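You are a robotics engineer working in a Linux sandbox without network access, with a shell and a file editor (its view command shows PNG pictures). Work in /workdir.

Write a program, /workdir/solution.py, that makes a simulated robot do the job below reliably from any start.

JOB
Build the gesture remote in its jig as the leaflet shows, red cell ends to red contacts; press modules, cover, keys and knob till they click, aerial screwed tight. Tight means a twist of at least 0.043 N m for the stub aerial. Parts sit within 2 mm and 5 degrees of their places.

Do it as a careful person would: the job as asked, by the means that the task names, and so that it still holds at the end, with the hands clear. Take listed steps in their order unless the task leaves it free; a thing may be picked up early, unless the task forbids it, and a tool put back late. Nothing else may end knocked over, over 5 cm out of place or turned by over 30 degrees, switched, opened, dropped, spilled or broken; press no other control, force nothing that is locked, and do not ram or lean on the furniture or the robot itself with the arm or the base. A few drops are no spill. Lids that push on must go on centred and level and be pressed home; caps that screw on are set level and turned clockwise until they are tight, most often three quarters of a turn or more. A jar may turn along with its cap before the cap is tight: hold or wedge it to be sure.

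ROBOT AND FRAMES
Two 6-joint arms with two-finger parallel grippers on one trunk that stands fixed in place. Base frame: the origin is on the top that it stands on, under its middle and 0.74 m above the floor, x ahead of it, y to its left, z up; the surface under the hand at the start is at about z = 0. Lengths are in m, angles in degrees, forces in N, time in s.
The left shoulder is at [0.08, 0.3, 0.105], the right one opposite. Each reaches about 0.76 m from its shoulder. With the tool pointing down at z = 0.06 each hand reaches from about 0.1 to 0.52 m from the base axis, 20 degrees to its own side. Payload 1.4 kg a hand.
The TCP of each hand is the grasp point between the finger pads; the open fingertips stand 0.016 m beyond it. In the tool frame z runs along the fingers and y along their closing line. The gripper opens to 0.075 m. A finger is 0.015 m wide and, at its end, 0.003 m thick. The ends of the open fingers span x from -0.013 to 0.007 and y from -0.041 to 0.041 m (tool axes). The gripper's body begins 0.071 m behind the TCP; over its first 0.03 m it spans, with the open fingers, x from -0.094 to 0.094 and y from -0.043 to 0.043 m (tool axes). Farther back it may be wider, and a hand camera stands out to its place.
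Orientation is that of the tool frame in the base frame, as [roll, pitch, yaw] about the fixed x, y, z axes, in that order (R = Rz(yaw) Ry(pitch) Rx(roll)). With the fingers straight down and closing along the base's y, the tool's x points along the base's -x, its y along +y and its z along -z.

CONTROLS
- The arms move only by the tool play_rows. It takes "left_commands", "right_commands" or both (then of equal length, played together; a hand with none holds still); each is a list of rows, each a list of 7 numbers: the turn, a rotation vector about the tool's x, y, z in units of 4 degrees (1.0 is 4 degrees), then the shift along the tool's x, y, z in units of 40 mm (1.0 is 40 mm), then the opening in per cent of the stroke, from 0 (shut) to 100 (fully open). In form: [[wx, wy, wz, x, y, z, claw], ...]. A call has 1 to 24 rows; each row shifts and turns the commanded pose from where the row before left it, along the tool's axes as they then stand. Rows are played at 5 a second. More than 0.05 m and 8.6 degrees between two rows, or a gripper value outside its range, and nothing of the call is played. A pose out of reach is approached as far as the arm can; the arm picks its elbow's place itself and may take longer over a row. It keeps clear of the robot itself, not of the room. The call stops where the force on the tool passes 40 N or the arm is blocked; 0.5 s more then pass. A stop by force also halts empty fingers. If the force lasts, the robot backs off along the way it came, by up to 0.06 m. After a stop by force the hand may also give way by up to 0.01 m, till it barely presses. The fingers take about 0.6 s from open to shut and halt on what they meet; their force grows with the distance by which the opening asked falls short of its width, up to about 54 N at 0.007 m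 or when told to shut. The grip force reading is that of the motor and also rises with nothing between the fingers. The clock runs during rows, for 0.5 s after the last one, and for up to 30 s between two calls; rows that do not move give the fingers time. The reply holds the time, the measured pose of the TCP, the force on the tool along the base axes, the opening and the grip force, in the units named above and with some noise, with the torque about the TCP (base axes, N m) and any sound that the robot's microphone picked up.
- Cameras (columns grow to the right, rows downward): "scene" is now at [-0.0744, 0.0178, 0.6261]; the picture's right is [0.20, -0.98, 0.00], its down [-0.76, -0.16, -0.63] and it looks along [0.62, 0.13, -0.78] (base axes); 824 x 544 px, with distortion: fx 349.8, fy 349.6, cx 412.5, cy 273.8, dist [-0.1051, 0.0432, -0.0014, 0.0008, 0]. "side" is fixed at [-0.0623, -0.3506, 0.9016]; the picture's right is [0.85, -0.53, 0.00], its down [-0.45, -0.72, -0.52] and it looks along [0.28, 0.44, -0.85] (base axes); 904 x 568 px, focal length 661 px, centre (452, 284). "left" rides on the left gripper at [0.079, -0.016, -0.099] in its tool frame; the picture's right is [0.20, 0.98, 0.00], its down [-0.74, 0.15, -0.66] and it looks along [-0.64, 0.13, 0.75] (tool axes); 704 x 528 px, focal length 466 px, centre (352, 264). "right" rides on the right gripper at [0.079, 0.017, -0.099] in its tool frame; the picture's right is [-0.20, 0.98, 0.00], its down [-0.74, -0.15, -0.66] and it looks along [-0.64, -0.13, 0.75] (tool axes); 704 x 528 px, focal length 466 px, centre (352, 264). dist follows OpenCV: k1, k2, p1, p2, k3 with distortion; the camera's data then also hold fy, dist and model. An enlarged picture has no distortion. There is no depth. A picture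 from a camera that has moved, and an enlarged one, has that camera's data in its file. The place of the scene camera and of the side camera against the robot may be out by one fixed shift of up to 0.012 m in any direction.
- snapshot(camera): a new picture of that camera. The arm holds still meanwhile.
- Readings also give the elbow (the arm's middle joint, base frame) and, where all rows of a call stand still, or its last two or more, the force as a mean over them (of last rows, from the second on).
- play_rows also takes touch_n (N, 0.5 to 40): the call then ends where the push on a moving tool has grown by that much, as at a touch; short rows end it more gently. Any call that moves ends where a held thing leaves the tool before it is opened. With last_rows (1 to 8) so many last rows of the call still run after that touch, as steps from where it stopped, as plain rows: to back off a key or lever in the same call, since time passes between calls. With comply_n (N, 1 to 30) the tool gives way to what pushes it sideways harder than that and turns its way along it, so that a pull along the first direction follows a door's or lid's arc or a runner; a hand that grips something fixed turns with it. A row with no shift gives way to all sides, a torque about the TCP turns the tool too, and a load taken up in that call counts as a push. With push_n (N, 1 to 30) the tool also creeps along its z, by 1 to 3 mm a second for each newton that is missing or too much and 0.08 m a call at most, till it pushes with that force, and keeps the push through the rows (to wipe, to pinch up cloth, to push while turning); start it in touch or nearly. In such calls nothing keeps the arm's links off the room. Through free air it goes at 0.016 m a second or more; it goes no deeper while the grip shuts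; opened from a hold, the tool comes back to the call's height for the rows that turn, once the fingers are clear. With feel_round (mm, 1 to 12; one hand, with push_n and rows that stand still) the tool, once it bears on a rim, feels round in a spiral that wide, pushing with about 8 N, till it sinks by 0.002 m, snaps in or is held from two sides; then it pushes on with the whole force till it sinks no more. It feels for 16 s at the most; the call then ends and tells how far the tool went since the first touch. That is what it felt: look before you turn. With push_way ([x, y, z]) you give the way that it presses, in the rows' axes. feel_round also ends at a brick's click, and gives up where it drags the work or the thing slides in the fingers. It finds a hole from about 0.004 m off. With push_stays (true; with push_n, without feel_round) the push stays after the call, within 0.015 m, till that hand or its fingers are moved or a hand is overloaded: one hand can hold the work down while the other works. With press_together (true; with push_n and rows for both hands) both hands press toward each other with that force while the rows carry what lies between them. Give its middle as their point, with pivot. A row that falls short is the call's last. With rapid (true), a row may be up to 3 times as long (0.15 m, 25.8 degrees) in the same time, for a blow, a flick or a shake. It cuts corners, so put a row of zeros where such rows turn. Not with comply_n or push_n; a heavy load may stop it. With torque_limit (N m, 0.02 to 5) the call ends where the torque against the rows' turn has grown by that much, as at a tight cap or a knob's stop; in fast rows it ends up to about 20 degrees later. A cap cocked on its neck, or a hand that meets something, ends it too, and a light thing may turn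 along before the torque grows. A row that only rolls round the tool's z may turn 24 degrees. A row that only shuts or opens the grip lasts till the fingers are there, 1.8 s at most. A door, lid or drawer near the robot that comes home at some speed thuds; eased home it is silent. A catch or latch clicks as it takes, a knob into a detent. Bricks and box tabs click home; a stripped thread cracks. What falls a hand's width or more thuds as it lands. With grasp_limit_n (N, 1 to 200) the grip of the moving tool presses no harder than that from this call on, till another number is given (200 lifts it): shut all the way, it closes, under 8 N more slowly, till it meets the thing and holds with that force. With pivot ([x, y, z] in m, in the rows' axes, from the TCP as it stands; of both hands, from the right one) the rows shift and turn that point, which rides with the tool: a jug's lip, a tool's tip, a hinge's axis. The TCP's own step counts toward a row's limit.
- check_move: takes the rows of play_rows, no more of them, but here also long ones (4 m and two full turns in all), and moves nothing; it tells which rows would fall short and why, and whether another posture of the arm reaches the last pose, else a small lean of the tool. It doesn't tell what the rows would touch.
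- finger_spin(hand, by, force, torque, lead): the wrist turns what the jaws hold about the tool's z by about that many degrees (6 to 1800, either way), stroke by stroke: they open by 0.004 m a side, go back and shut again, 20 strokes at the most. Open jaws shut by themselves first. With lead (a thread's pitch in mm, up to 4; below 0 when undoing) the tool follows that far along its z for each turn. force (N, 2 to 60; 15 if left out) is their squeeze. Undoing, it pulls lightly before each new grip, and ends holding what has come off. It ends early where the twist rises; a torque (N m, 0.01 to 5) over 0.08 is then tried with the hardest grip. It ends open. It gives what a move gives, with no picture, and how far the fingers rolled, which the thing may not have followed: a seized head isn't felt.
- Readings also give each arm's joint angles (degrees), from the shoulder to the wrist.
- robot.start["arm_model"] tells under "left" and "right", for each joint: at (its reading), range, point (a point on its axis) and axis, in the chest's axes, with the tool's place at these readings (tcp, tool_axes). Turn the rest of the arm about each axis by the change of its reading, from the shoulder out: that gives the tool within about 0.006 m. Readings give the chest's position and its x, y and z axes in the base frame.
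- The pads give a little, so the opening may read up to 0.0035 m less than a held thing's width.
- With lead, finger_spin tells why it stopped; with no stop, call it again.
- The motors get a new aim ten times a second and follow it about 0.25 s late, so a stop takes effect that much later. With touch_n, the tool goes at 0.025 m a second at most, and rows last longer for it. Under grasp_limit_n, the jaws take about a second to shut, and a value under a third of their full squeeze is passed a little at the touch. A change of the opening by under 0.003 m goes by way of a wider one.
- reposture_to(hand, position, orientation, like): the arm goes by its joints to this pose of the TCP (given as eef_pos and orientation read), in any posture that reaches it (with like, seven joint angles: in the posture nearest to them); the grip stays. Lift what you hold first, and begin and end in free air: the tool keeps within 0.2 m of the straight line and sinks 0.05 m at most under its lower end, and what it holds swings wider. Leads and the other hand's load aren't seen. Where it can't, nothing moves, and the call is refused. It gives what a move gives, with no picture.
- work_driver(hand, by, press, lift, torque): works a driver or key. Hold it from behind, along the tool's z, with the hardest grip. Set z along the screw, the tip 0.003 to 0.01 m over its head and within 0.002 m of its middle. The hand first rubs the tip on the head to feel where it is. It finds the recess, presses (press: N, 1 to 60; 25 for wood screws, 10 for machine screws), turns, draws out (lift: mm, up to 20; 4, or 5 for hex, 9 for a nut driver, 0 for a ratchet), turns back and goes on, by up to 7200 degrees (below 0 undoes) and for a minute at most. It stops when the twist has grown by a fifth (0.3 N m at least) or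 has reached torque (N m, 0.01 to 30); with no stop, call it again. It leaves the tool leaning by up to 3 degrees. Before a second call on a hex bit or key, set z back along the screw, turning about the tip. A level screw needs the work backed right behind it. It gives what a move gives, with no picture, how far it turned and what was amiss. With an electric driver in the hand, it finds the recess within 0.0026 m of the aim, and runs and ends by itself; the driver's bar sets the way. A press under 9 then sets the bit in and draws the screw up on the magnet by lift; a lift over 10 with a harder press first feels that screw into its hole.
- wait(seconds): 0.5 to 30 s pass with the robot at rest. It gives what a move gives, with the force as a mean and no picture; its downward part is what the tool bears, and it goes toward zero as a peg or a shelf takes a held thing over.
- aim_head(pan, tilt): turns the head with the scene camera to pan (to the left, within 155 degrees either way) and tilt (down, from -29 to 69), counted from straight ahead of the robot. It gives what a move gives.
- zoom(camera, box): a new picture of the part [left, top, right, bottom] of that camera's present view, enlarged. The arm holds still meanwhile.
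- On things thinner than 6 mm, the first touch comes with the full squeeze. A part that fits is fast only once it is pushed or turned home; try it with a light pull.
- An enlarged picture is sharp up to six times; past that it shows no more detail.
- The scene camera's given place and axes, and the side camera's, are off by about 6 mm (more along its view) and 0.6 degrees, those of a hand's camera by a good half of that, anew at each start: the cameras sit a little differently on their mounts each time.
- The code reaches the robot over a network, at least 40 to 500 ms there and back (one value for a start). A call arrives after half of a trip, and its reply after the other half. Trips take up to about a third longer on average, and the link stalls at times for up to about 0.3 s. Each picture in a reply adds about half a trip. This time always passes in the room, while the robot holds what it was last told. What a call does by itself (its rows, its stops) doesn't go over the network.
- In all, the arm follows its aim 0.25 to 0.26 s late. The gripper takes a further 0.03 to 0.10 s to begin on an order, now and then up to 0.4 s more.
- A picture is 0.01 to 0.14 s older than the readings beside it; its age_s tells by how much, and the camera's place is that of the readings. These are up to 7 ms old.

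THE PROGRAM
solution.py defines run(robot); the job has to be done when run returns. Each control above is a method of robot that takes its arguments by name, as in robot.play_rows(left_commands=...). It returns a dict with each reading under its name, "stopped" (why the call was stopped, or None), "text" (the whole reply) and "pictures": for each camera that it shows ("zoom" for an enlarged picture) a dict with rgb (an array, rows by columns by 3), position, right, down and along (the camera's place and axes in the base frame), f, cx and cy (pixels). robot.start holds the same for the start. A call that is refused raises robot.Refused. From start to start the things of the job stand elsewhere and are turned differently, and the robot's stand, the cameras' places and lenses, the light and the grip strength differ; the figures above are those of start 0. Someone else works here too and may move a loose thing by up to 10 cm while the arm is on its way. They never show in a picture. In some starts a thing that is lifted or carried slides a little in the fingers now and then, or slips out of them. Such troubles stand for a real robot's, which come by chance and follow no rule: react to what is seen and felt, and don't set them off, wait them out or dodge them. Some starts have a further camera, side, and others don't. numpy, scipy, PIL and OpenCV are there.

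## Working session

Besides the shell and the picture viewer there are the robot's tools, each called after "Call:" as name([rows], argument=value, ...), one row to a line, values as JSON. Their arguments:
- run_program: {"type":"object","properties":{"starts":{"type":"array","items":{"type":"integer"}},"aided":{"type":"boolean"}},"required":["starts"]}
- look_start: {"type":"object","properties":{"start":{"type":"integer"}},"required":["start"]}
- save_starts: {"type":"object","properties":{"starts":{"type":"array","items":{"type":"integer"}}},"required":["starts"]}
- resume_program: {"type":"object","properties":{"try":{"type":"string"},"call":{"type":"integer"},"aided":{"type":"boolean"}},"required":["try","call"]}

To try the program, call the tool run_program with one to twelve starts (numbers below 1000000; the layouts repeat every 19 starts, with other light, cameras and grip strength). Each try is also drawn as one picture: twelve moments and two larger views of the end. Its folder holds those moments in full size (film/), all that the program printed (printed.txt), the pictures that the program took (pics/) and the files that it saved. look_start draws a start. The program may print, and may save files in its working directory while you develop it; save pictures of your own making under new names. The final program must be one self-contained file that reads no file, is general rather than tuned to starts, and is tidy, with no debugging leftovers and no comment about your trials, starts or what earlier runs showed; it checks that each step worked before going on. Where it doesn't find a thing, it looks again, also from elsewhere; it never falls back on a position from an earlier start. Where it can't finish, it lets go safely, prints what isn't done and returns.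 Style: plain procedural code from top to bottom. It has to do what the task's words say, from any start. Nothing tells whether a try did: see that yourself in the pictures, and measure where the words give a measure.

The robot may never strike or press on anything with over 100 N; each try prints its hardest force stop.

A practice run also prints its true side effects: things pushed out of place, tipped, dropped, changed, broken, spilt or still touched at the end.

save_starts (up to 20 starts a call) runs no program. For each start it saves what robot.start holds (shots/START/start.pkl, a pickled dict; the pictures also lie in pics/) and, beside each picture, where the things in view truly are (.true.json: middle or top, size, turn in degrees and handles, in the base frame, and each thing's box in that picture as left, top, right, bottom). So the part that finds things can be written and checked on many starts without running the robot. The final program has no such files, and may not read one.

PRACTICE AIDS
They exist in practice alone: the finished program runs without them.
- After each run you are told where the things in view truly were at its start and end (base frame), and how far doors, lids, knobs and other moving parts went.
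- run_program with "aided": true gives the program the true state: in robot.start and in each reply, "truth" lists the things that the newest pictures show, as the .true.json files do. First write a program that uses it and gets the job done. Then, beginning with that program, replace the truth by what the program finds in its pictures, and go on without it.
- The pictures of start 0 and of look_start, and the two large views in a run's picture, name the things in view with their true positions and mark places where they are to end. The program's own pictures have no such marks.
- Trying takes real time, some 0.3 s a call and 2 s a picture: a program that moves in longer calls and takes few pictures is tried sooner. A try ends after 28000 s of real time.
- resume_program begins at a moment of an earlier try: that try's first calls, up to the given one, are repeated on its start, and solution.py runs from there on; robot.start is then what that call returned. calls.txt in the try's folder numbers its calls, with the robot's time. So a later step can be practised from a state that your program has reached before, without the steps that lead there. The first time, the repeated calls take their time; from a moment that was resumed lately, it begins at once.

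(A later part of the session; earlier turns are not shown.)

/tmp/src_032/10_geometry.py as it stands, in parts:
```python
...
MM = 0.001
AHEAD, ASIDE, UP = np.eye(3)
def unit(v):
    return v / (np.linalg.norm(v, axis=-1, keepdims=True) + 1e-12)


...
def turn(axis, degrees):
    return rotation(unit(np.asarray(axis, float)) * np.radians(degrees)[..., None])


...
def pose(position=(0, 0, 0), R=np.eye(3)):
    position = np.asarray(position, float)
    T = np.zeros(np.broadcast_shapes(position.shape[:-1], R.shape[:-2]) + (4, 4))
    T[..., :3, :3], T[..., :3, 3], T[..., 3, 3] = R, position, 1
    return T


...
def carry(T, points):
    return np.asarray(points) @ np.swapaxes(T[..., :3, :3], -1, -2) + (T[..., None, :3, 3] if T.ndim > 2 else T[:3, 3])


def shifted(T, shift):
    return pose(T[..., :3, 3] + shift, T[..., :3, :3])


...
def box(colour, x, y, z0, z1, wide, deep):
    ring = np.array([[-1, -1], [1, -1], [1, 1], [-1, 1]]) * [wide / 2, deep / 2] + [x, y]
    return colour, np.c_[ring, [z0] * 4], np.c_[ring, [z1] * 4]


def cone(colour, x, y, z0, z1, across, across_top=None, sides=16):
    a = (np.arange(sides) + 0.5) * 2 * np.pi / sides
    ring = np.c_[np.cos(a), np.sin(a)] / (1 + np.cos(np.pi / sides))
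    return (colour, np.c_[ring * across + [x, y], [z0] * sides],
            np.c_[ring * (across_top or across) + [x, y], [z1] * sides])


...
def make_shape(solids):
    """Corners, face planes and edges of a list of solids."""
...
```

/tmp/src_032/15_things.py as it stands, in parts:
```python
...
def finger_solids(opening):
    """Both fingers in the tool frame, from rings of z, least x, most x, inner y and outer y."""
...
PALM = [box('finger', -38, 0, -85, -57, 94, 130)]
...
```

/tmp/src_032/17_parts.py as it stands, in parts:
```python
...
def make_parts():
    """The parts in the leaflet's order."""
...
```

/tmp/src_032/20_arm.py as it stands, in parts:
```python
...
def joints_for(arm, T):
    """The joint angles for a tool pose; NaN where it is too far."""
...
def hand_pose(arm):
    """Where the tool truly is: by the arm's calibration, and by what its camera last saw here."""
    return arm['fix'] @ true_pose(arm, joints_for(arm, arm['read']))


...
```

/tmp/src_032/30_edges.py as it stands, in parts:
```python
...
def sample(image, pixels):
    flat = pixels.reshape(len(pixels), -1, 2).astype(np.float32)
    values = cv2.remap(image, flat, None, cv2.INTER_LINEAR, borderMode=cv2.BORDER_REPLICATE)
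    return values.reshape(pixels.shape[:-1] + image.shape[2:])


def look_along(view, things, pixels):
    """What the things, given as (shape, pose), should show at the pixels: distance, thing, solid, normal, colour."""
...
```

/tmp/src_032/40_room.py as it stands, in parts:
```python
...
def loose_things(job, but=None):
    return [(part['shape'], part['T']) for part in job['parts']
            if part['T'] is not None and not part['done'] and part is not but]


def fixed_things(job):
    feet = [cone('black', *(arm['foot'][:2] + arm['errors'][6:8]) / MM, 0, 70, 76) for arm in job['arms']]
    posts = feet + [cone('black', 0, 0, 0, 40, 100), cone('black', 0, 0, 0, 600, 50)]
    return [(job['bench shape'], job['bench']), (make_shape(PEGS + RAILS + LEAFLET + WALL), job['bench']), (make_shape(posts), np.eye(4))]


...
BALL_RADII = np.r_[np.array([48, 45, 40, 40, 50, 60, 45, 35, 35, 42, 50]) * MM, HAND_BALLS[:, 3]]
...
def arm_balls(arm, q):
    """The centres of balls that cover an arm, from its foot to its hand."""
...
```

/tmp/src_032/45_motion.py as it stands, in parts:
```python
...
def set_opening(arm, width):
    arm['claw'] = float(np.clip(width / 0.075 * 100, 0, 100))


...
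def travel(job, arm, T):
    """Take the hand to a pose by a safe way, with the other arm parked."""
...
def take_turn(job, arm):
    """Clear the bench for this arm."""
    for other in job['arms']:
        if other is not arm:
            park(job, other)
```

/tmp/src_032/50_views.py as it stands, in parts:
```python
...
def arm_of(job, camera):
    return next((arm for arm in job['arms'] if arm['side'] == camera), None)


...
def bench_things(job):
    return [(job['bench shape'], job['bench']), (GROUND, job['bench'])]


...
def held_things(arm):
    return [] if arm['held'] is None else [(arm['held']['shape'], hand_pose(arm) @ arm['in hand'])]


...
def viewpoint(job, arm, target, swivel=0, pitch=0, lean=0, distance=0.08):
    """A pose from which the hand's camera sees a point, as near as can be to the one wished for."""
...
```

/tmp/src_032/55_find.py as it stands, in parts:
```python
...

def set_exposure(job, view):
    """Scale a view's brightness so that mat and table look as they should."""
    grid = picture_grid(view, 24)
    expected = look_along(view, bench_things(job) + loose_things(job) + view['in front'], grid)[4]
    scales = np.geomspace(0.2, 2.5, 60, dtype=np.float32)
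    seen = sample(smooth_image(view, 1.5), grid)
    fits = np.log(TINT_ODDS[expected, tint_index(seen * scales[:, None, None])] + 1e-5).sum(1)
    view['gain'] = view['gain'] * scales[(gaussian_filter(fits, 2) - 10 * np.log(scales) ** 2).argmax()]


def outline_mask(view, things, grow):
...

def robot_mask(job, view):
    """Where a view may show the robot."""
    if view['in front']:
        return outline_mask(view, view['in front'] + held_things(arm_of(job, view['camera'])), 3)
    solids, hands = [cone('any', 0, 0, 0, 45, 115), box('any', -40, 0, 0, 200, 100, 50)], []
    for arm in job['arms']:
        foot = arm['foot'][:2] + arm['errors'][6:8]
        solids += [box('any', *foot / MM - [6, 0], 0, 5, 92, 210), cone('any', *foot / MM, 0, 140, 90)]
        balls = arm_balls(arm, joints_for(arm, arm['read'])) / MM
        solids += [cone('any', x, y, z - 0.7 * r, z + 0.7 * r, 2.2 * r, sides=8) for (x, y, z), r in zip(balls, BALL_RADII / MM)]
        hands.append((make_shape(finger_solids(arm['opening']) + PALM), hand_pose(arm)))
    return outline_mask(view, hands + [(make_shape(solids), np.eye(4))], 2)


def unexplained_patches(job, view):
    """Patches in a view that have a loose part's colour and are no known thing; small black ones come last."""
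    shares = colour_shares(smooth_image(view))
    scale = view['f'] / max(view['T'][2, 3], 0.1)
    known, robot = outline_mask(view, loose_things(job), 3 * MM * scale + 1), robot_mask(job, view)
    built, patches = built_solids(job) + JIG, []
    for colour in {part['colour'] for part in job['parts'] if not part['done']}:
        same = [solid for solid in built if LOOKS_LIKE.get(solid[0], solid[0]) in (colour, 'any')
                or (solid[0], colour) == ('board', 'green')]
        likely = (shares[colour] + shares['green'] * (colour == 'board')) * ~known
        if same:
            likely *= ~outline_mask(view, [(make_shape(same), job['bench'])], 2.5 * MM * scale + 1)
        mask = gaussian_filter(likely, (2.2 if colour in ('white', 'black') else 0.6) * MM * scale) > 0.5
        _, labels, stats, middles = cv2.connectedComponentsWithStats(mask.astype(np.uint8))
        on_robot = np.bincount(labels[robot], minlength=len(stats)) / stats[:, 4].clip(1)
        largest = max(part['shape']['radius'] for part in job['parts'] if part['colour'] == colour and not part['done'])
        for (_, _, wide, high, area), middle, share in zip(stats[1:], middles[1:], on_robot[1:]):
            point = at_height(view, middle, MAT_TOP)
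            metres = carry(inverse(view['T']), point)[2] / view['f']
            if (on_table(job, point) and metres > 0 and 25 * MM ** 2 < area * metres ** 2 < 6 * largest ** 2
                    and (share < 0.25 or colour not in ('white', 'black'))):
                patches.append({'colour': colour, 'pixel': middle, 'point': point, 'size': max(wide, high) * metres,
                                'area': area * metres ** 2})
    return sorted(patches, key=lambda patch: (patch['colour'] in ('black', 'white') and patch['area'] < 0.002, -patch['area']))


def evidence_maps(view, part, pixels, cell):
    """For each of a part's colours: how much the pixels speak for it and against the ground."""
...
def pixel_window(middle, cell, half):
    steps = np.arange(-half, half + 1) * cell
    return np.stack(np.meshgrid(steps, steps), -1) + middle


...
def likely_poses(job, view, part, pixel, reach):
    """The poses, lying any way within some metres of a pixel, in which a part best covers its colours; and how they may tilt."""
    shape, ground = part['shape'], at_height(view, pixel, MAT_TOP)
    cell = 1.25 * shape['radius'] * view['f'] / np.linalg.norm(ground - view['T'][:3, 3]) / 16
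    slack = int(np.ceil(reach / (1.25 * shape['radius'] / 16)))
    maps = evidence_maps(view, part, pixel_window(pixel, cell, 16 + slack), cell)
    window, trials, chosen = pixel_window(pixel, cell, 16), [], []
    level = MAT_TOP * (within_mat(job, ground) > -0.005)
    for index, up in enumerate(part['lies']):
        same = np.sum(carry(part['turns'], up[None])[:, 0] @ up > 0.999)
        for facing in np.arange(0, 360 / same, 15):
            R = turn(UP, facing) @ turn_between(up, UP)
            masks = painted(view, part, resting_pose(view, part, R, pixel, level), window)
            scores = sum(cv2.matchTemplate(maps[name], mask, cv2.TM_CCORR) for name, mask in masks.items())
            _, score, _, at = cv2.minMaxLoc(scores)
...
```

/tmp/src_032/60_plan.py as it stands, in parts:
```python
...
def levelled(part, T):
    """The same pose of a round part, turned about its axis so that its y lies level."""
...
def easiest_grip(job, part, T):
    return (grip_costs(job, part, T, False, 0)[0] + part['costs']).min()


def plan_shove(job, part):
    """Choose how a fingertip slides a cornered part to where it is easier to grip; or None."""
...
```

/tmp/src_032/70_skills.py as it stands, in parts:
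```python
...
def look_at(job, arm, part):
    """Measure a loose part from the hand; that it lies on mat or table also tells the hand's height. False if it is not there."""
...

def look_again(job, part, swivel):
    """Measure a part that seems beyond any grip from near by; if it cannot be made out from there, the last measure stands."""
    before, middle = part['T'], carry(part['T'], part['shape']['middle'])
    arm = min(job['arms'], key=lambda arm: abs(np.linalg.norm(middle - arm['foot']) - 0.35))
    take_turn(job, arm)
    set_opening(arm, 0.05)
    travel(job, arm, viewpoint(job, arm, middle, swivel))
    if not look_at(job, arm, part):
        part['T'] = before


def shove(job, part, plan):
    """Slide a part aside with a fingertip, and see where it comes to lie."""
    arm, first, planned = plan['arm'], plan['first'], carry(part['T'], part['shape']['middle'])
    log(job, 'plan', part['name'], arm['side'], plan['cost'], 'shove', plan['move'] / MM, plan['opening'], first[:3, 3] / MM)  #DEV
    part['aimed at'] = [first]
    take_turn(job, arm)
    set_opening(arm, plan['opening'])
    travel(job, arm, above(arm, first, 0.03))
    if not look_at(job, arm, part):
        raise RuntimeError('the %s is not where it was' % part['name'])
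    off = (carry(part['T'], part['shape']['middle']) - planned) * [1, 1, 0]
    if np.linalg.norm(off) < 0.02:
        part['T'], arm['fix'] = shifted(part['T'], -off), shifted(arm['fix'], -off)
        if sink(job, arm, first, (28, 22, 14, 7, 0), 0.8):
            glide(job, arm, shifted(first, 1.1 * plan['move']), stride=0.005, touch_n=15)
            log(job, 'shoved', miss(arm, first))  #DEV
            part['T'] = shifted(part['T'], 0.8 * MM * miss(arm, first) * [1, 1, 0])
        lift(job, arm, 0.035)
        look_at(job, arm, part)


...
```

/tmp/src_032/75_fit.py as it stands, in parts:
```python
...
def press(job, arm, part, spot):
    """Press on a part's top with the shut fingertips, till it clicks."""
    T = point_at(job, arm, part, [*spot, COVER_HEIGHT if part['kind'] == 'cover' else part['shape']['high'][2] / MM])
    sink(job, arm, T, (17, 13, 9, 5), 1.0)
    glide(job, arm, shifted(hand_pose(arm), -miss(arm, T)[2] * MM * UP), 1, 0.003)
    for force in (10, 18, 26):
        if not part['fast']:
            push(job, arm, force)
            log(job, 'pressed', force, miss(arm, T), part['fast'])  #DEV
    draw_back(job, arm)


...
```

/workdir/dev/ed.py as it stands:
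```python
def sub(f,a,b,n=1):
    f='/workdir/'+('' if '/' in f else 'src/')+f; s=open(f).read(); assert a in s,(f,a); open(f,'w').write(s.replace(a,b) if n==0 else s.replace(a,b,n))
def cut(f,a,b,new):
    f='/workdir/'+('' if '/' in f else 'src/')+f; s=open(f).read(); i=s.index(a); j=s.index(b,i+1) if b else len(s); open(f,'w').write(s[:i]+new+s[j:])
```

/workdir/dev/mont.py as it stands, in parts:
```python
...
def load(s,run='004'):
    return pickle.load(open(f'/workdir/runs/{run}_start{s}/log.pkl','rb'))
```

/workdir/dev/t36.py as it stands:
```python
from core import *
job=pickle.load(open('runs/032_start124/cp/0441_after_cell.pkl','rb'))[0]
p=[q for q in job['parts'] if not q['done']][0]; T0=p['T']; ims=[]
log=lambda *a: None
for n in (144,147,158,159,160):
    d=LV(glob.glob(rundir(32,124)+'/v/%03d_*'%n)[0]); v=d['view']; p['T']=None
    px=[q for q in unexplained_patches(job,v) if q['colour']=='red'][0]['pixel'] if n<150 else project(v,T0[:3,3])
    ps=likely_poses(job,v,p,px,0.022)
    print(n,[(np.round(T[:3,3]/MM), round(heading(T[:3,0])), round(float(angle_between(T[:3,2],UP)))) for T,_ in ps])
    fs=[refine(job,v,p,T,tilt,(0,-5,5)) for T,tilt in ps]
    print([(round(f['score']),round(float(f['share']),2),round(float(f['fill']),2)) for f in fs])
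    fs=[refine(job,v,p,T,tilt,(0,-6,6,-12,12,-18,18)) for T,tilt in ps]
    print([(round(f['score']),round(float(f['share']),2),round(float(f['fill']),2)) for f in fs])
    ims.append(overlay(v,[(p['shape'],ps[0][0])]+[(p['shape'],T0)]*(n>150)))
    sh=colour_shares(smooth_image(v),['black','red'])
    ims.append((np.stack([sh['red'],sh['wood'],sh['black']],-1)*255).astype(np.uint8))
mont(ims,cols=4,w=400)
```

View /tmp/a.png

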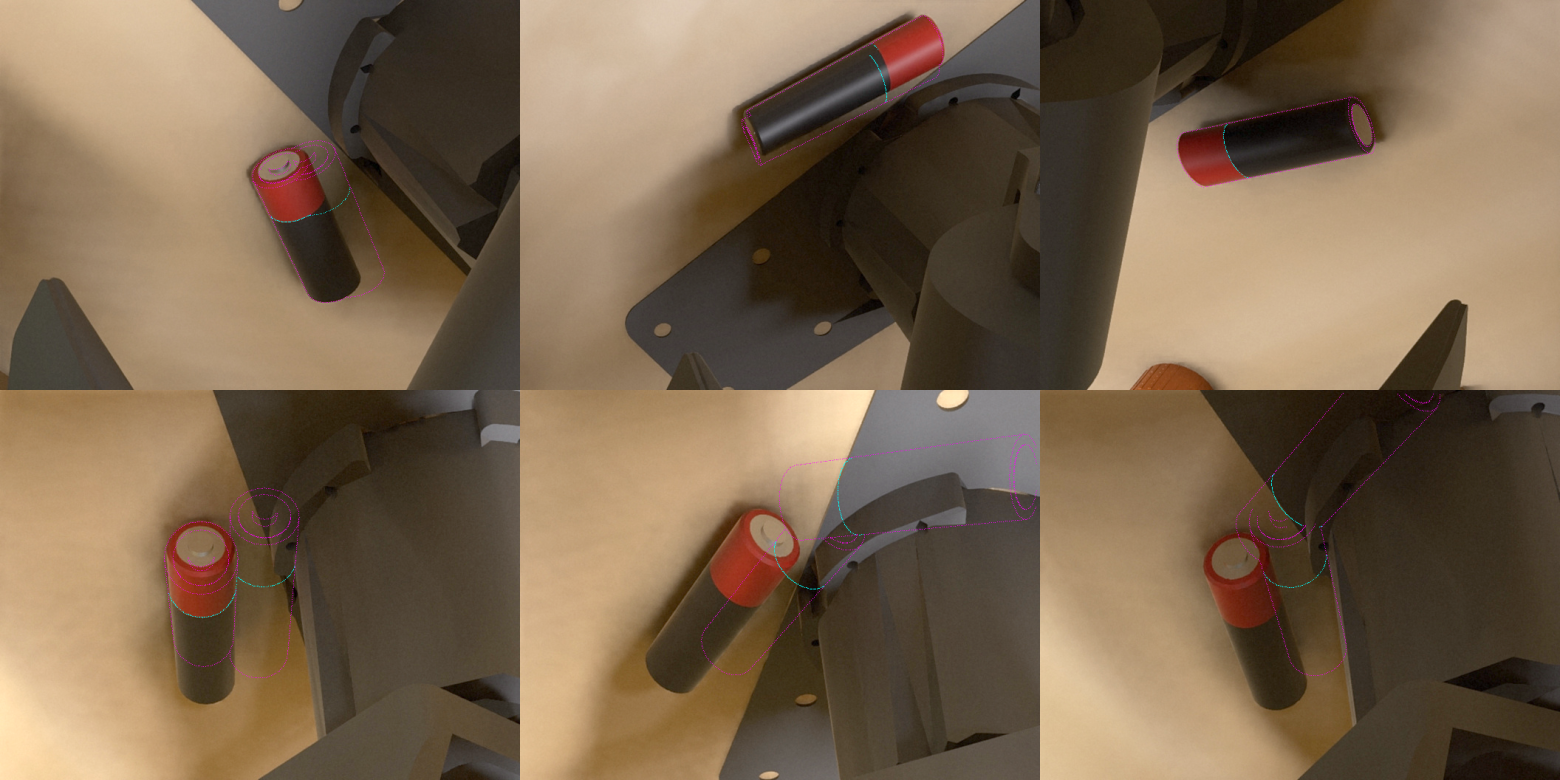

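```bash
cd /workdir && cat > /tmp/e2.py <<'EOF'
import sys; sys.path.insert(0, 'dev')
from ed import *
sub('src/40_room.py', '''def fixed_things(job):
    feet = [cone('black', *(arm['foot'][:2] + arm['errors'][6:8]) / MM, 0, 70, 76) for arm in job['arms']]
''', '''def foot_of(arm):
    return arm['foot'][:2] + arm['errors'][6:8]


def fixed_things(job):
    feet = [cone('black', *foot_of(arm) / MM, 0, 70, 76) for arm in job['arms']]
''')
cut('src/55_find.py', 'def robot_mask', 'def unexplained_patches', '''def robot_feet(job):
    solids = [cone('any', 0, 0, 0, 45, 115), box('any', -40, 0, 0, 200, 100, 50)]
    for arm in job['arms']:
        solids += [box('any', *foot_of(arm) / MM - [6, 0], 0, 5, 92, 210), cone('any', *foot_of(arm) / MM, 0, 140, 90)]
    return [(make_shape(solids), np.eye(4))]


def robot_mask(job, view):
    """Where a view may show the robot."""
    if view['in front']:
        return outline_mask(view, view['in front'] + held_things(arm_of(job, view['camera'])), 3)
    solids, hands = [], []
    for arm in job['arms']:
        balls = arm_balls(arm, joints_for(arm, arm['read'])) / MM
        solids += [cone('any', x, y, z - 0.7 * r, z + 0.7 * r, 2.2 * r, sides=8) for (x, y, z), r in zip(balls, BALL_RADII / MM)]
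        hands.append((make_shape(finger_solids(arm['opening']) + PALM), hand_pose(arm)))
    return outline_mask(view, robot_feet(job) + hands + [(make_shape(solids), np.eye(4))], 2)


''')
sub('src/55_find.py', '''    maps = evidence_maps(view, part, pixel_window(pixel, cell, 16 + slack), cell)
''', '''    window = pixel_window(pixel, cell, 16 + slack)
    maps = evidence_maps(view, part, window, cell)
    if 'black' in maps:
        maps['black'] *= 1 - 0.7 * sample(outline_mask(view, robot_feet(job), 0).astype(np.float32), window)
''')
EOF
python /tmp/e2.py; sed -i 's/^    ims.append(overlay.*$/    ims.append(overlay(v,[(p["shape"],T) for T,_ in ps[:1]]+robot_feet(job)))/' dev/t36.py; python dev/t36.py
```

```text
144 [(array([ 99., 274.,  16.]), 30, 24), (array([101., 283.,   7.]), 45, 0), (array([117., 307.,   7.]), -105, 0), (array([101., 266.,  23.]), 30, 48)]
[(152, 0.09, 0.32), (107, 0.1, 0.22), (403, 0.47, 0.41), (64, 0.07, 0.21)]
[(147, 0.08, 0.32), (105, 0.1, 0.22), (403, 0.47, 0.41), (65, 0.07, 0.21)]
147 [(array([ 98., 306.,   7.]), -60, 0), (array([111., 309.,   7.]), -105, 0), (array([105., 308.,  16.]), -75, 24), (array([105., 305.,  22.]), -75, 48), (array([ 99., 280.,  16.]), 45, 24), (array([101., 282.,  22.]), 45, 48)]
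[(272, 0.06, 0.6), (831, 0.56, 0.65), (310, 0.09, 0.64), (238, 0.07, 0.55), (250, 0.08, 0.59), (223, 0.08, 0.57)]
[(291, 0.06, 0.65), (831, 0.56, 0.65), (310, 0.09, 0.64), (226, 0.08, 0.5), (250, 0.08, 0.59), (163, 0.05, 0.41)]
158 [(array([114., 324.,  22.]), 75, 48)]
[(-28, 0.04, -0.26)]
[(-19, 0.01, -0.18)]
159 [(array([107., 294.,   7.]), 45, 0), (array([113., 278.,  16.]), 30, 24)]
[(29, 0.09, 0.05), (72, 0.09, 0.18)]
[(50, 0.09, 0.12), (65, 0.1, 0.15)]
160 [(array([ 99., 281.,  16.]), 15, 24), (array([ 96., 273.,  23.]), -15, 48), (array([108., 294.,   7.]), 45, 0)]
[(83, 0.13, 0.18), (28, 0.1, 0.04), (-36, 0.14, -0.19)]
[(83, 0.13, 0.18), (95, 0.15, 0.2), (-7, 0.13, -0.09)]
```

View /tmp/a.png

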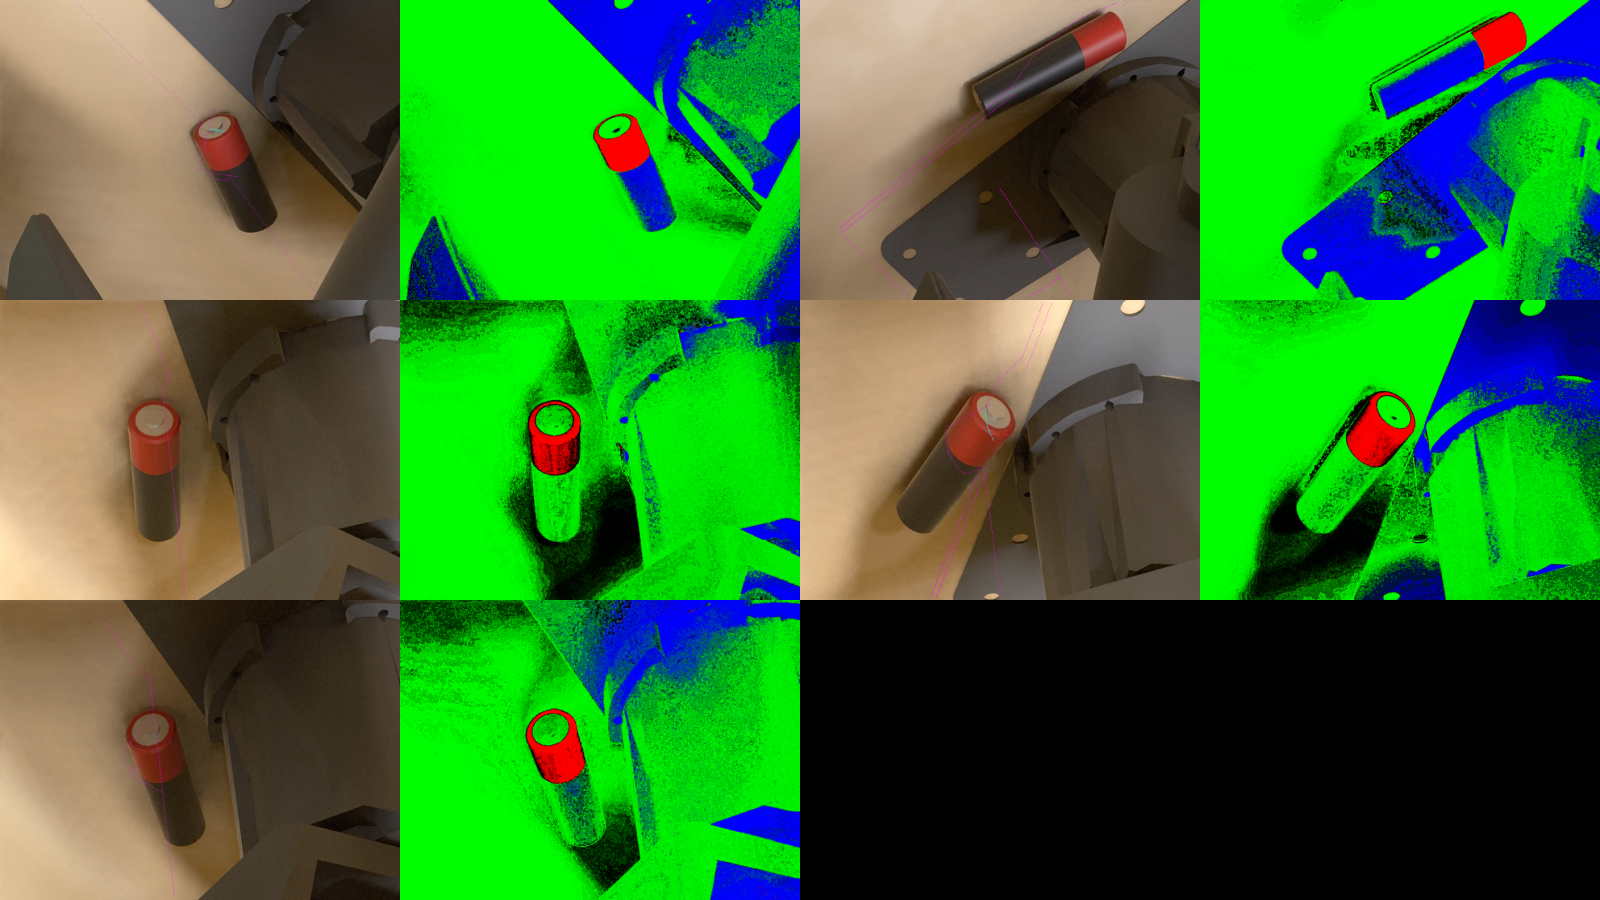

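```bash
cd /workdir && cat > /tmp/e3.py <<'EOF'
import sys; sys.path.insert(0, 'dev')
from ed import *
sub('src/55_find.py', '''    expected = look_along(view, bench_things(job) + loose_things(job) + view['in front'], grid)[4]
    scales''', '''    expected = look_along(view, bench_things(job) + loose_things(job) + robot_feet(job) + view['in front'], grid)[4]
    scales''')
s=open('src/55_find.py').read()
a=s.index('def robot_feet'); b=s.index('def robot_mask')
block=s[a:b]; s=s[:a]+s[b:]
s=s.replace('def set_exposure', block+'def set_exposure')
open('src/55_find.py','w').write(s)
EOF
python /tmp/e3.py; sed -i "s/; p\['T'\]=None$/; p['T']=None; v['gain']=job['eyes'][v['camera']]['gain']; set_exposure(job,v); print(v['gain'])/" dev/t36.py; python dev/t36.py
```

```text
[1.14 1.16 1.25]
144 [(array([117., 307.,   7.]), -105, 0), (array([ 99., 274.,  16.]), 30, 24), (array([101., 283.,   7.]), 45, 0), (array([101., 269.,  23.]), 15, 48)]
[(498, 0.5, 0.5), (162, 0.08, 0.36), (118, 0.1, 0.25), (159, 0.07, 0.37)]
[(498, 0.5, 0.5), (158, 0.09, 0.35), (115, 0.09, 0.24), (110, 0.07, 0.27)]
[1.05 1.06 1.15]
147 [(array([ 95., 303.,   7.]), -45, 0), (array([111., 309.,   7.]), -105, 0), (array([105., 308.,  16.]), -75, 24), (array([104., 304.,  22.]), -75, 48), (array([116., 308.,  16.]), -90, 24), (array([ 97., 282.,  16.]), 30, 24)]
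[(308, 0.07, 0.68), (973, 0.62, 0.72), (308, 0.07, 0.68), (277, 0.09, 0.59), (242, 0.26, 0.45), (265, 0.06, 0.56)]
[(176, 0.06, 0.39), (973, 0.62, 0.72), (308, 0.07, 0.68), (286, 0.08, 0.63), (242, 0.26, 0.45), (214, 0.08, 0.4)]
[0.56 0.58 0.64]
158 [(array([105., 303.,   7.]), 15, 0), (array([126., 315.,   7.]), -105, 0), (array([106., 300.,  16.]), 15, 24), (array([103., 282.,  16.]), 15, 24)]
[(165, 0.06, 0.54), (378, 0.49, 0.54), (130, 0.07, 0.44), (179, 0.07, 0.53)]
[(161, 0.06, 0.53), (378, 0.49, 0.54), (155, 0.08, 0.48), (180, 0.07, 0.53)]
[0.58 0.61 0.67]
159 [(array([124., 318.,   7.]), -105, 0)]
[(525, 0.56, 0.62)]
[(525, 0.56, 0.62)]
[0.69 0.72 0.79]
160 [(array([104., 304.,   7.]), 15, 0), (array([ 98., 287.,  16.]), 0, 24), (array([ 96., 276.,  23.]), 0, 48), (array([109., 315.,   7.]), -30, 0), (array([102., 303.,  16.]), 15, 24)]
[(197, 0.09, 0.59), (215, 0.09, 0.6), (195, 0.06, 0.62), (155, 0.06, 0.5), (143, 0.08, 0.48)]
[(181, 0.09, 0.55), (210, 0.09, 0.6), (142, 0.05, 0.46), (163, 0.07, 0.51), (158, 0.09, 0.46)]
```

```bash
cd /workdir && cat > /tmp/e4.py <<'EOF'
import sys; sys.path.insert(0, 'dev')
from ed import *
cut('src/70_skills.py', 'def look_again', 'def shove', '''def look_again(job, part, swivel):
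    """Measure a part that seems beyond any grip from near by; else the last measure stands, but it cannot lie in an arm's foot."""
    before, middle = part['T'], carry(part['T'], part['shape']['middle'])
    arm = min(job['arms'], key=lambda arm: abs(np.linalg.norm(middle - arm['foot']) - 0.35))
    take_turn(job, arm)
    set_opening(arm, 0.05)
    travel(job, arm, viewpoint(job, arm, middle, swivel))
    if not look_at(job, arm, part):
        part['T'] = before
    for foot in map(foot_of, job['arms']):
        away = np.r_[carry(part['T'], part['shape']['middle'])[:2] - foot, 0]
        part['T'] = shifted(part['T'], unit(away) * max(0.052 - np.linalg.norm(away), 0))


''')
sub('src/75_fit.py', 'for force in (10, 18, 26):', "for force in (10, 15, 20, 24, 27)[:4 + (part['tries'] > 1)]:")
EOF
python /tmp/e4.py; cat > dev/t35.py <<'EOF'
from t13 import *
for f in ('runs/032_start124/cp/0441_after_cell.pkl','runs/027_start105/cp/0257_after_cell.pkl'):
  job=pickle.load(open(f,'rb'))[0]
  p=[q for q in job['parts'] if not q['done']][0]; q=make_parts()[0]; p.update({k:q[k] for k in('grips','widths','costs','fitting','shunned')})
  foot=foot_of(job['arms'][0]); print('foot',foot/MM)
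  for dx,dy,h in [(52,6,-105),(52,12,-100),(52,0,-110),(55,16,-105),(58,6,-105),(62,3,-105)]:
    p['T']=pose([foot[0]+dx*MM,foot[1]+dy*MM,0.007],turn(UP,h)); p['shunned']=[]; out=[]
    for k in range(3):
        s=plan_shove(job,p)
        if not s: out.append(None); break
        out.append((s['arm']['side'],round(float(s['cost']),1),float(s['opening']),np.round(s['move'][:2]/MM))); p['shunned'].append(s['first'])
    print(dx,dy,h,'%.1f'%easiest_grip(job,p,levelled(p,p['T'])),out)
EOF
time python dev/t35.py
```

```text
foot [ 72.06 300.56]
52 6 -105 inf [('left', 12.0, 0.0, array([ 17., -98.])), ('left', 14.5, 0.0, array([ 17., -98.])), ('left', 17.0, 0.0, array([ 17., -98.]))]
52 12 -100 inf [('left', 11.8, 0.0, array([-17.,  98.])), ('left', 14.3, 0.0, array([-17.,  98.])), ('left', 15.0, 0.0, array([ 17., -98.]))]
52 0 -110 inf [('left', 13.5, 0.0, array([ 12., -69.])), ('left', 15.5, 0.0, array([ 12., -69.])), ('left', 17.3, 0.0, array([17., 98.]))]
55 16 -105 inf [('left', 9.4, 0.075, array([-17.,  98.])), ('left', 9.4, 0.0, array([-17.,  98.])), ('left', 11.1, 0.075, array([-17.,  98.]))]
58 6 -105 inf [('left', 9.5, 0.075, array([-17.,  98.])), ('left', 9.8, 0.0, array([-17.,  98.])), ('left', 10.6, 0.075, array([-17.,  98.]))]
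62 3 -105 24.2 [('left', 8.7, 0.0, array([50., 87.])), ('left', 9.4, 0.0, array([-17.,  98.])), ('left', 9.5, 0.075, array([-17.,  98.]))]
foot [ 60.14 304.06]
52 6 -105 inf [('left', 12.6, 0.0, array([ 17., -98.])), ('left', 15.1, 0.0, array([ 17., -98.])), ('left', 17.6, 0.0, array([ 17., -98.]))]
52 12 -100 inf [('left', 14.8, 0.0, array([-17.,  98.])), ('left', 16.9, 0.0, array([ 17., -98.])), ('left', 17.3, 0.0, array([-17.,  98.]))]
52 0 -110 inf [('left', 13.8, 0.0, array([ 12., -69.])), ('left', 15.5, 0.0, array([ 12., -69.])), ('left', 17.5, 0.0, array([ 17., -98.]))]
55 16 -105 inf [('left', 9.7, 0.075, array([-17.,  98.])), ('left', 9.8, 0.0, array([-17.,  98.])), ('left', 12.0, 0.075, array([-17.,  98.]))]
58 6 -105 inf [('left', 10.1, 0.0, array([-17.,  98.])), ('left', 10.1, 0.075, array([-17.,  98.])), ('left', 10.8, 0.075, array([-17.,  98.]))]
62 3 -105 inf [('left', 9.2, 0.0, array([50., 87.])), ('left', 9.5, 0.0, array([-17.,  98.])), ('left', 10.1, 0.0, array([17., 98.]))]
real	3m45.405s
user	3m40.837s
sys	0m4.712s
```

```bash
cd /workdir && sed -i 's/if np.linalg.norm(off) < 0.02:/if np.linalg.norm(off) < 0.025:/' src/70_skills.py; for s in 116 121; do echo "== $s"; grep -v -E '  search|view |locate|checkpoint' runs/032_start$s/log.txt | grep -B7 -E 'ERR' | cut -c1-150 | sed -e 's/   sink/ s/' ; done
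```

```text
== 116
  700   66 look blue key (0.70 0.97) [1.8 4.4 0.7] 0.26 18.67
  700   66 plan blue key right 1.79 True tilt 19.98 3.89 0.82  
  704   66  s 22.00 [-1.5 1.9 21.6] [0.4 0.3 0.1] F 2.00
  705   66  s 14 [0.6 0.5 16.0] [0.2 0.2 -0.1] F 1.80
  706   66  s 9 [0.4 -0.1 6.4] [-0.0 0.5 -0.2] F 1.70
  708   66  s 4 [-1.2 -1.0 1.2] [-0.2 0.7 -0.2] F 0.30
  709   66  s 0 [1.8 0.8 4.5] [0.2 0.1 -0.1] F -1.70
  710   66 ERR 422 the fingers did not get round the blue key 
--
  713   67 look blue key (0.76 0.98) [0.1 -1.3 0.3] 0.26 18.32
  713   67 plan blue key right 3.36 True tilt 19.96 1.54 1.03  
  716   67  s 22.00 [0.1 -0.1 23.7] [-0.0 0.1 -0.7] F 2.00
  717   67  s 14 [-0.1 -0.5 11.4] [-0.3 0.4 -0.7] F 0.70
  718   67  s 9 [1.2 -0.1 10.0] [-0.1 -0.1 -0.2] F 1.70
  719   67  s 4 [-1.7 -1.0 2.9] [-0.2 0.1 -0.2] F 1.30
  720   67  s 0 [0.8 0.6 4.2] [0.1 -0.5 -0.2] F -1.80
  722   67 ERR 431 the fingers did not get round the blue key 
--
  846   72 release gap 2.00
  849   73 remote 0.59 [-0.0 0.0 -0.0 -0.0 -0.0 0.0]
  849   73 placed purple key [122.7 117.8 117.8] 0.73 [0.1 -0.3 1.0 -0.1 0.0 0.3] off 0.76
  849   73 DONE purple key fast True off 0.76
  849   73 plan yellow key right 0.58 True tilt 0.11 97.23 82.27  
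  856   74 outline yellow key 0.24
  856   74 look yellow key None None None None
  856   74 ERR 509 the yellow key is not where it was 
== 121
  361   57  s 22.00 [-0.6 -3.6 22.4] [-1.0 0.3 -1.2] F 1.60
  362   57  s 14 [-0.5 0.0 13.6] [0.1 -0.0 0.1] F 2.70
  363   57  s 9 [-0.0 -0.2 9.6] [0.1 -0.0 0.2] F 2.20
  364   57  s 4 [-0.2 0.6 3.9] [0.1 0.0 0.3] F 1.30
  365   57  s 0 [0.2 -0.2 0.1] [0.1 -0.1 0.3] F 2.80
  367   57 grip 18.00 17.40 [0.1 0.6 -0.6] gap 5.00
  371   57   reply 247 stopped in row 10 (left hand): the held thing left the tool; the commanded pose is now the measured one  F [-4.1 2.2 -0.9] [-0.
  371   57 ERR 247 the tilt module slipped from the fingers 
--
  606   76 look tilt module (0.69 0.23) [-1.9 -0.5 -3.3] 179.06 14.70
  606   76 plan tilt module left 22.79 False tilt 39.16 2.46 0.22  (to [360.0 290.0 28.1] 105.00)
  609   76  s 22.00 [0.6 0.2 24.1] [-0.2 0.3 0.4] F 0.90
  610   76  s 14 [0.1 0.2 14.6] [-0.1 0.3 0.3] F 2.00
  611   76  s 9 [0.9 1.0 9.5] [-0.1 0.2 0.4] F 2.10
  612   76  s 4 [-0.4 -1.0 4.0] [-0.3 0.4 0.3] F 2.90
  613   76  s 0 [0.5 -2.4 3.9] [-1.6 0.3 0.8] F 5.30
  615   76 ERR 417 the fingers did not get round the tilt module 
--
  625   78 plan tilt module left 23.27 False tilt 30.97 3.51 0.58  (to [360.0 335.0 27.8] 100.00)
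  628   78  s 22.00 [-1.6 0.5 24.4] [0.1 0.4 -0.1] F 2.50
  629   78  s 14 [0.7 0.3 13.9] [0.1 0.4 -0.1] F 2.80
  630   78  s 9 [-0.2 0.2 9.1] [0.1 0.4 -0.3] F 3.00
  631   78  s 4 [0.8 -0.2 4.0] [0.1 0.5 -0.2] F 2.10
  632   78  s 0 [-0.4 1.7 2.5] [0.9 0.7 -0.5] F 4.20
  633   78  s 0 [-0.6 2.7 2.1] [1.2 0.5 -0.5] F 5.00
  634   78 ERR 429 the fingers did not get round the tilt module 
--
  676   83 plan tilt module left 4.51 True tilt 42.44 7.09 1.39  
  680   83  s 23.82 [-1.4 -1.5 26.3] [0.1 -0.0 -0.1] F 0.70
  681   83  s 14 [1.2 0.2 13.7] [0.2 -0.2 -0.0] F 2.20
  682   83  s 9 [0.4 0.2 9.4] [0.2 -0.1 -0.1] F 1.70
  683   83  s 4 [-0.3 -0.2 4.0] [0.1 -0.1 -0.0] F 1.70
  684   83  s 0 [2.6 -0.6 2.1] [-0.5 -0.8 0.3] F 5.10
  685   83  s 0 [3.1 -1.4 1.8] [-0.7 -1.2 0.2] F 4.40
  687   83 ERR 465 the fingers did not get round the tilt module 
--
  848   98  s 22 [1.2 0.2 23.5] [0.5 -0.3 -0.4] F 2.90
  849   98  s 14 [0.7 -0.5 14.1] [0.5 -0.3 -0.5] F 2.50
  850   98  s 7 [-0.3 -0.0 7.0] [0.5 -0.2 -0.4] F 2.60
  851   98  s 0 [-0.4 -0.4 0.6] [0.5 -0.2 -0.5] F 2.70
  855   98 shoved [75.8 -27.4 0.7]
  856   98 outline blue key 0.05
  856   98 look blue key None None None None
  856   98 ERR 576 the blue key was cornered 
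--
  867  100 plan blue key right 28.33 False tilt 50.63 510.97 171.41  (to [240.0 5.0 27.0] 105.00)
  881  101 look blue key (0.33 0.87) [-0.1 6.0 -1.7] 95.03 -2.05
  881  102 plan blue key right 11.13 False tilt 35.04 5.19 16.90  (to [240.0 5.0 26.9] 25.00)
  885  102  s 22.00 [1.1 0.0 24.5] [-0.1 -0.4 -0.1] F 1.60
  886  102  s 14 [-1.0 -0.5 14.1] [-0.1 -0.4 -0.2] F 2.70
  887  102  s 9 [0.7 0.0 9.2] [-0.2 -0.4 -0.2] F 2.20
  888  102  s 4 [0.9 0.1 7.8] [0.2 -0.5 -0.5] F 13.20
  889  102 ERR 595 the fingers did not get round the blue key 
--
  923  106 look blue key (0.44 0.82) [-0.7 -7.4 -4.5] 88.44 -3.97
  923  107 plan blue key right 8.87 False tilt 28.44 7.53 3.47  (to [240.0 5.0 26.0] 15.00)
  927  107  s 22.00 [0.4 -0.6 23.8] [-0.1 0.1 0.2] F 1.30
  928  107  s 14 [-0.1 -0.6 14.0] [-0.1 0.1 0.2] F 1.60
  928  107  s 9 [0.1 -0.4 8.9] [-0.2 0.1 0.2] F 2.60
  930  107  s 4 [-1.0 0.4 4.2] [-0.0 0.3 0.1] F 5.80
  930  107  s 0 [-0.4 1.3 3.6] [0.7 0.5 -0.1] F 11.40
  932  107 ERR 614 the fingers did not get round the blue key 
```

```bash
cd /workdir && ./lg 32 121 900 'blue key|shoved' | grep -v search | cut -c1-150 | head -30; ./lg 32 130 900 'screen|shoved' | grep -v -E 'search|view' | cut -c1-150 | head -20; grep -v -E '  search|view |checkpoint' runs/032_start117/log.txt | grep -B12 -A2 -E 'ERR.*awkw' | cut -c1-150
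```

```text
   14    4 found blue key [354.3 -289.5 7.8] 88.60 0.61 0.86
  818   91 plan blue key none [354.0 -289.4 8.1] 88.60
  823   91 look blue key (0.54 0.92) [0.6 -2.4 -4.6] 90.15 -4.46
  823   92 plan blue key right 9.20 False tilt 40.16 75.07 94.34  (to [240.0 5.0 26.0] 15.00)
  831   93 look blue key (0.33 0.84) [-0.3 6.2 -1.8] 93.00 -2.04
  831   97 plan blue key right 5.99 shove [65.8 -23.9 0.0] 0.07 [355.4 -269.0 33.6]
  845   98 look blue key (0.57 0.93) [2.4 -1.1 -1.4] 87.54 -1.45
  855   98 shoved [75.8 -27.4 0.7]
  856   98 outline blue key 0.05
  856   98 look blue key None None None None
  856   98 ERR 576 the blue key was cornered 
  856   98 checkpoint 576 after blue key
  867  100 found blue key [367.1 -289.6 7.9] 89.37 0.51 0.86
  867  100 plan blue key right 28.33 False tilt 50.63 510.97 171.41  (to [240.0 5.0 27.0] 105.00)
  881  101 look blue key (0.33 0.87) [-0.1 6.0 -1.7] 95.03 -2.05
  881  102 plan blue key right 11.13 False tilt 35.04 5.19 16.90  (to [240.0 5.0 26.9] 25.00)
  889  102 ERR 595 the fingers did not get round the blue key 
  889  102 checkpoint 595 after blue key
  889  103 plan blue key right 11.19 False tilt 35.04 3.81 179.84  (to [240.0 5.0 25.4] 10.00)
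  900  103 look blue key (0.54 0.89) [0.2 1.5 -2.1] 93.07 -1.95
  900  104 plan blue key right 12.19 False tilt 43.07 4.75 175.20  (to [240.0 5.0 26.0] 15.00)
  911  105 look blue key (0.42 0.93) [-0.1 -2.9 0.5] 98.89 0.11
  911  105 plan blue key right 11.32 False tilt 28.89 9.65 176.98  (to [240.0 5.0 26.5] 20.00)
  923  106 look blue key (0.44 0.82) [-0.7 -7.4 -4.5] 88.44 -3.97
  923  107 plan blue key right 8.87 False tilt 28.44 7.53 3.47  (to [240.0 5.0 26.0] 15.00)
  932  107 ERR 614 the fingers did not get round the blue key 
  932  107 checkpoint 614 after blue key
 1223  125 plan blue key right 10.43 False tilt 38.44 320.29 32.92  (to [240.0 5.0 26.0] 15.00)
 1229  125 look blue key (0.51 0.93) [-0.2 11.7 -0.6] 89.88 -0.48
 1229  126 plan blue key right 11.95 False tilt 49.88 10.30 11.59  (to [240.0 5.0 25.4] 10.00)
   13   11 found screen module [200.7 -285.7 8.8] 16.55 0.61 0.86
  274   50 plan screen module none [199.6 -284.6 11.3] 16.55
  289   51 look screen module (0.62 0.80) [0.1 -0.6 -0.6] 17.63 -0.94
  289   53 plan screen module right 7.12 shove [-17.4 -98.5 0.0] 0.07 [236.9 -252.5 33.1]
  301   54 look screen module (0.74 0.86) [0.1 0.4 -1.1] 18.48 -1.15
  313   55 shoved [-19.0 -109.5 0.7]
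  314   56 look screen module (0.65 0.91) [17.5 9.7 -3.0] 39.78 -0.17
  314   56 ERR 203 the screen module was cornered 
  314   56 checkpoint 203 after screen module
  314   56 plan screen module none [201.6 -362.9 8.8] 39.78
  320   57 look screen module (0.63 0.80) [-0.2 -0.3 0.4] 39.78 0.42
  320   58 plan screen module right 4.43 shove [17.4 -98.5 0.0] 0.07 [213.4 -361.7 21.5]
  325   59 look screen module (0.73 0.90) [1.0 0.4 -0.7] 40.66 -0.84
  336   59 shoved [20.5 -106.8 -0.4]
  338   60 look screen module (0.66 0.85) [26.2 -7.0 -0.4] 0.93 1.33
  338   60 ERR 216 the screen module was cornered 
  338   60 checkpoint 216 after screen module
  338   60 plan screen module right 0.84 True tilt 10.70 18.57 91.64  
  345   61 look screen module (0.67 0.88) [-0.7 -2.1 -0.2] 0.67 -0.12
  345   61 plan screen module right 0.35 True tilt 10.67 2.47 0.70  
  497   73 look cell (0.57 0.64) [-2.0 -0.4 6.2] 2.82 5.74
  497   73 plan cell left 4.47 True tilt 25.83 6.86 1.48  
  501   73    sink 22.00 [-1.6 2.2 22.2] [0.2 0.2 0.4] F 0.70
  503   73    sink 14 [1.0 0.5 14.3] [0.1 0.1 0.5] F 2.20
  504   73    sink 9 [0.2 -0.3 10.1] [0.0 0.1 0.3] F 2.40
  505   73    sink 4 [0.1 -0.2 4.3] [-0.1 0.1 0.4] F 2.50
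  506   73    sink 0 [-1.1 0.1 -0.6] [0.0 0.1 0.1] F 1.50
  508   73 grip 14.00 12.80 [-0.7 -0.4 -0.7] gap 5.00
  521   73 locate left 0.60 [-0.6 -0.9 0.9 0.0 -0.3 0.0]
  521   73 remote 0.49 [0.1 -0.0 -0.0 -0.0 -0.0 0.0]
  521   74 in hand cell 0.57 [-11.7 -0.0 14.5 0.2 -35.6 -0.7] w 12.80 [19.0 19.1 32.7 19.0 34.7 15.6 57.3 15.0]
  521   74 aimed 10.53 35.61
  521   74 ERR 263 the cell lies awkwardly in the fingers 
  535   75 in hand cell 0.41 [0.8 -0.1 -1.2 -0.1 0.4 0.4] w 12.60 [41.4 42.0 41.3 35.1 25.2 33.5 19.0 36.5]
  541   75 locate left 0.00 [0.0 0.0 0.0 0.0 0.0 0.0]
--
  574   80 look cell (0.64 0.59) [1.6 1.6 -0.2] 0.47 -0.05
  574   81 plan cell left 12.78 True tilt 24.51 2.78 17.50  
  579   81    sink 22.00 [0.3 0.6 22.1] [-0.0 -0.2 0.5] F 1.60
  580   81    sink 14 [0.5 0.2 14.2] [0.1 -0.1 0.5] F 3.10
  582   81    sink 9 [0.1 -0.4 8.8] [0.1 -0.1 0.3] F 1.90
  583   81    sink 4 [-1.3 -0.7 4.4] [-0.0 -0.2 0.1] F 2.20
  584   81    sink 0 [-0.9 0.6 1.2] [0.1 0.3 0.2] F 13.20
  586   81 grip 14.00 13.10 [-0.6 -1.0 0.9] gap 3.50
  598   81 locate left 0.60 [-0.1 -1.6 -0.4 -0.1 -0.4 0.2]
  598   81 remote 0.49 [0.1 0.0 -0.0 -0.0 -0.0 0.0]
  598   82 in hand cell 0.63 [-4.6 0.6 10.3 -0.5 -23.1 0.2] w 13.10 [33.5 32.6 37.3 28.4 62.8 15.0 54.9 12.8]
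  598   82 aimed 7.27 23.14
  598   82 ERR 295 the cell lies awkwardly in the fingers 
  610   82 in hand cell 0.49 [-1.7 0.3 3.2 -0.2 0.1 0.1] w 13.10 []
  612   82    sink 13 [0.7 -1.6 13.7] [-0.5 0.2 0.6] F 2.40
```

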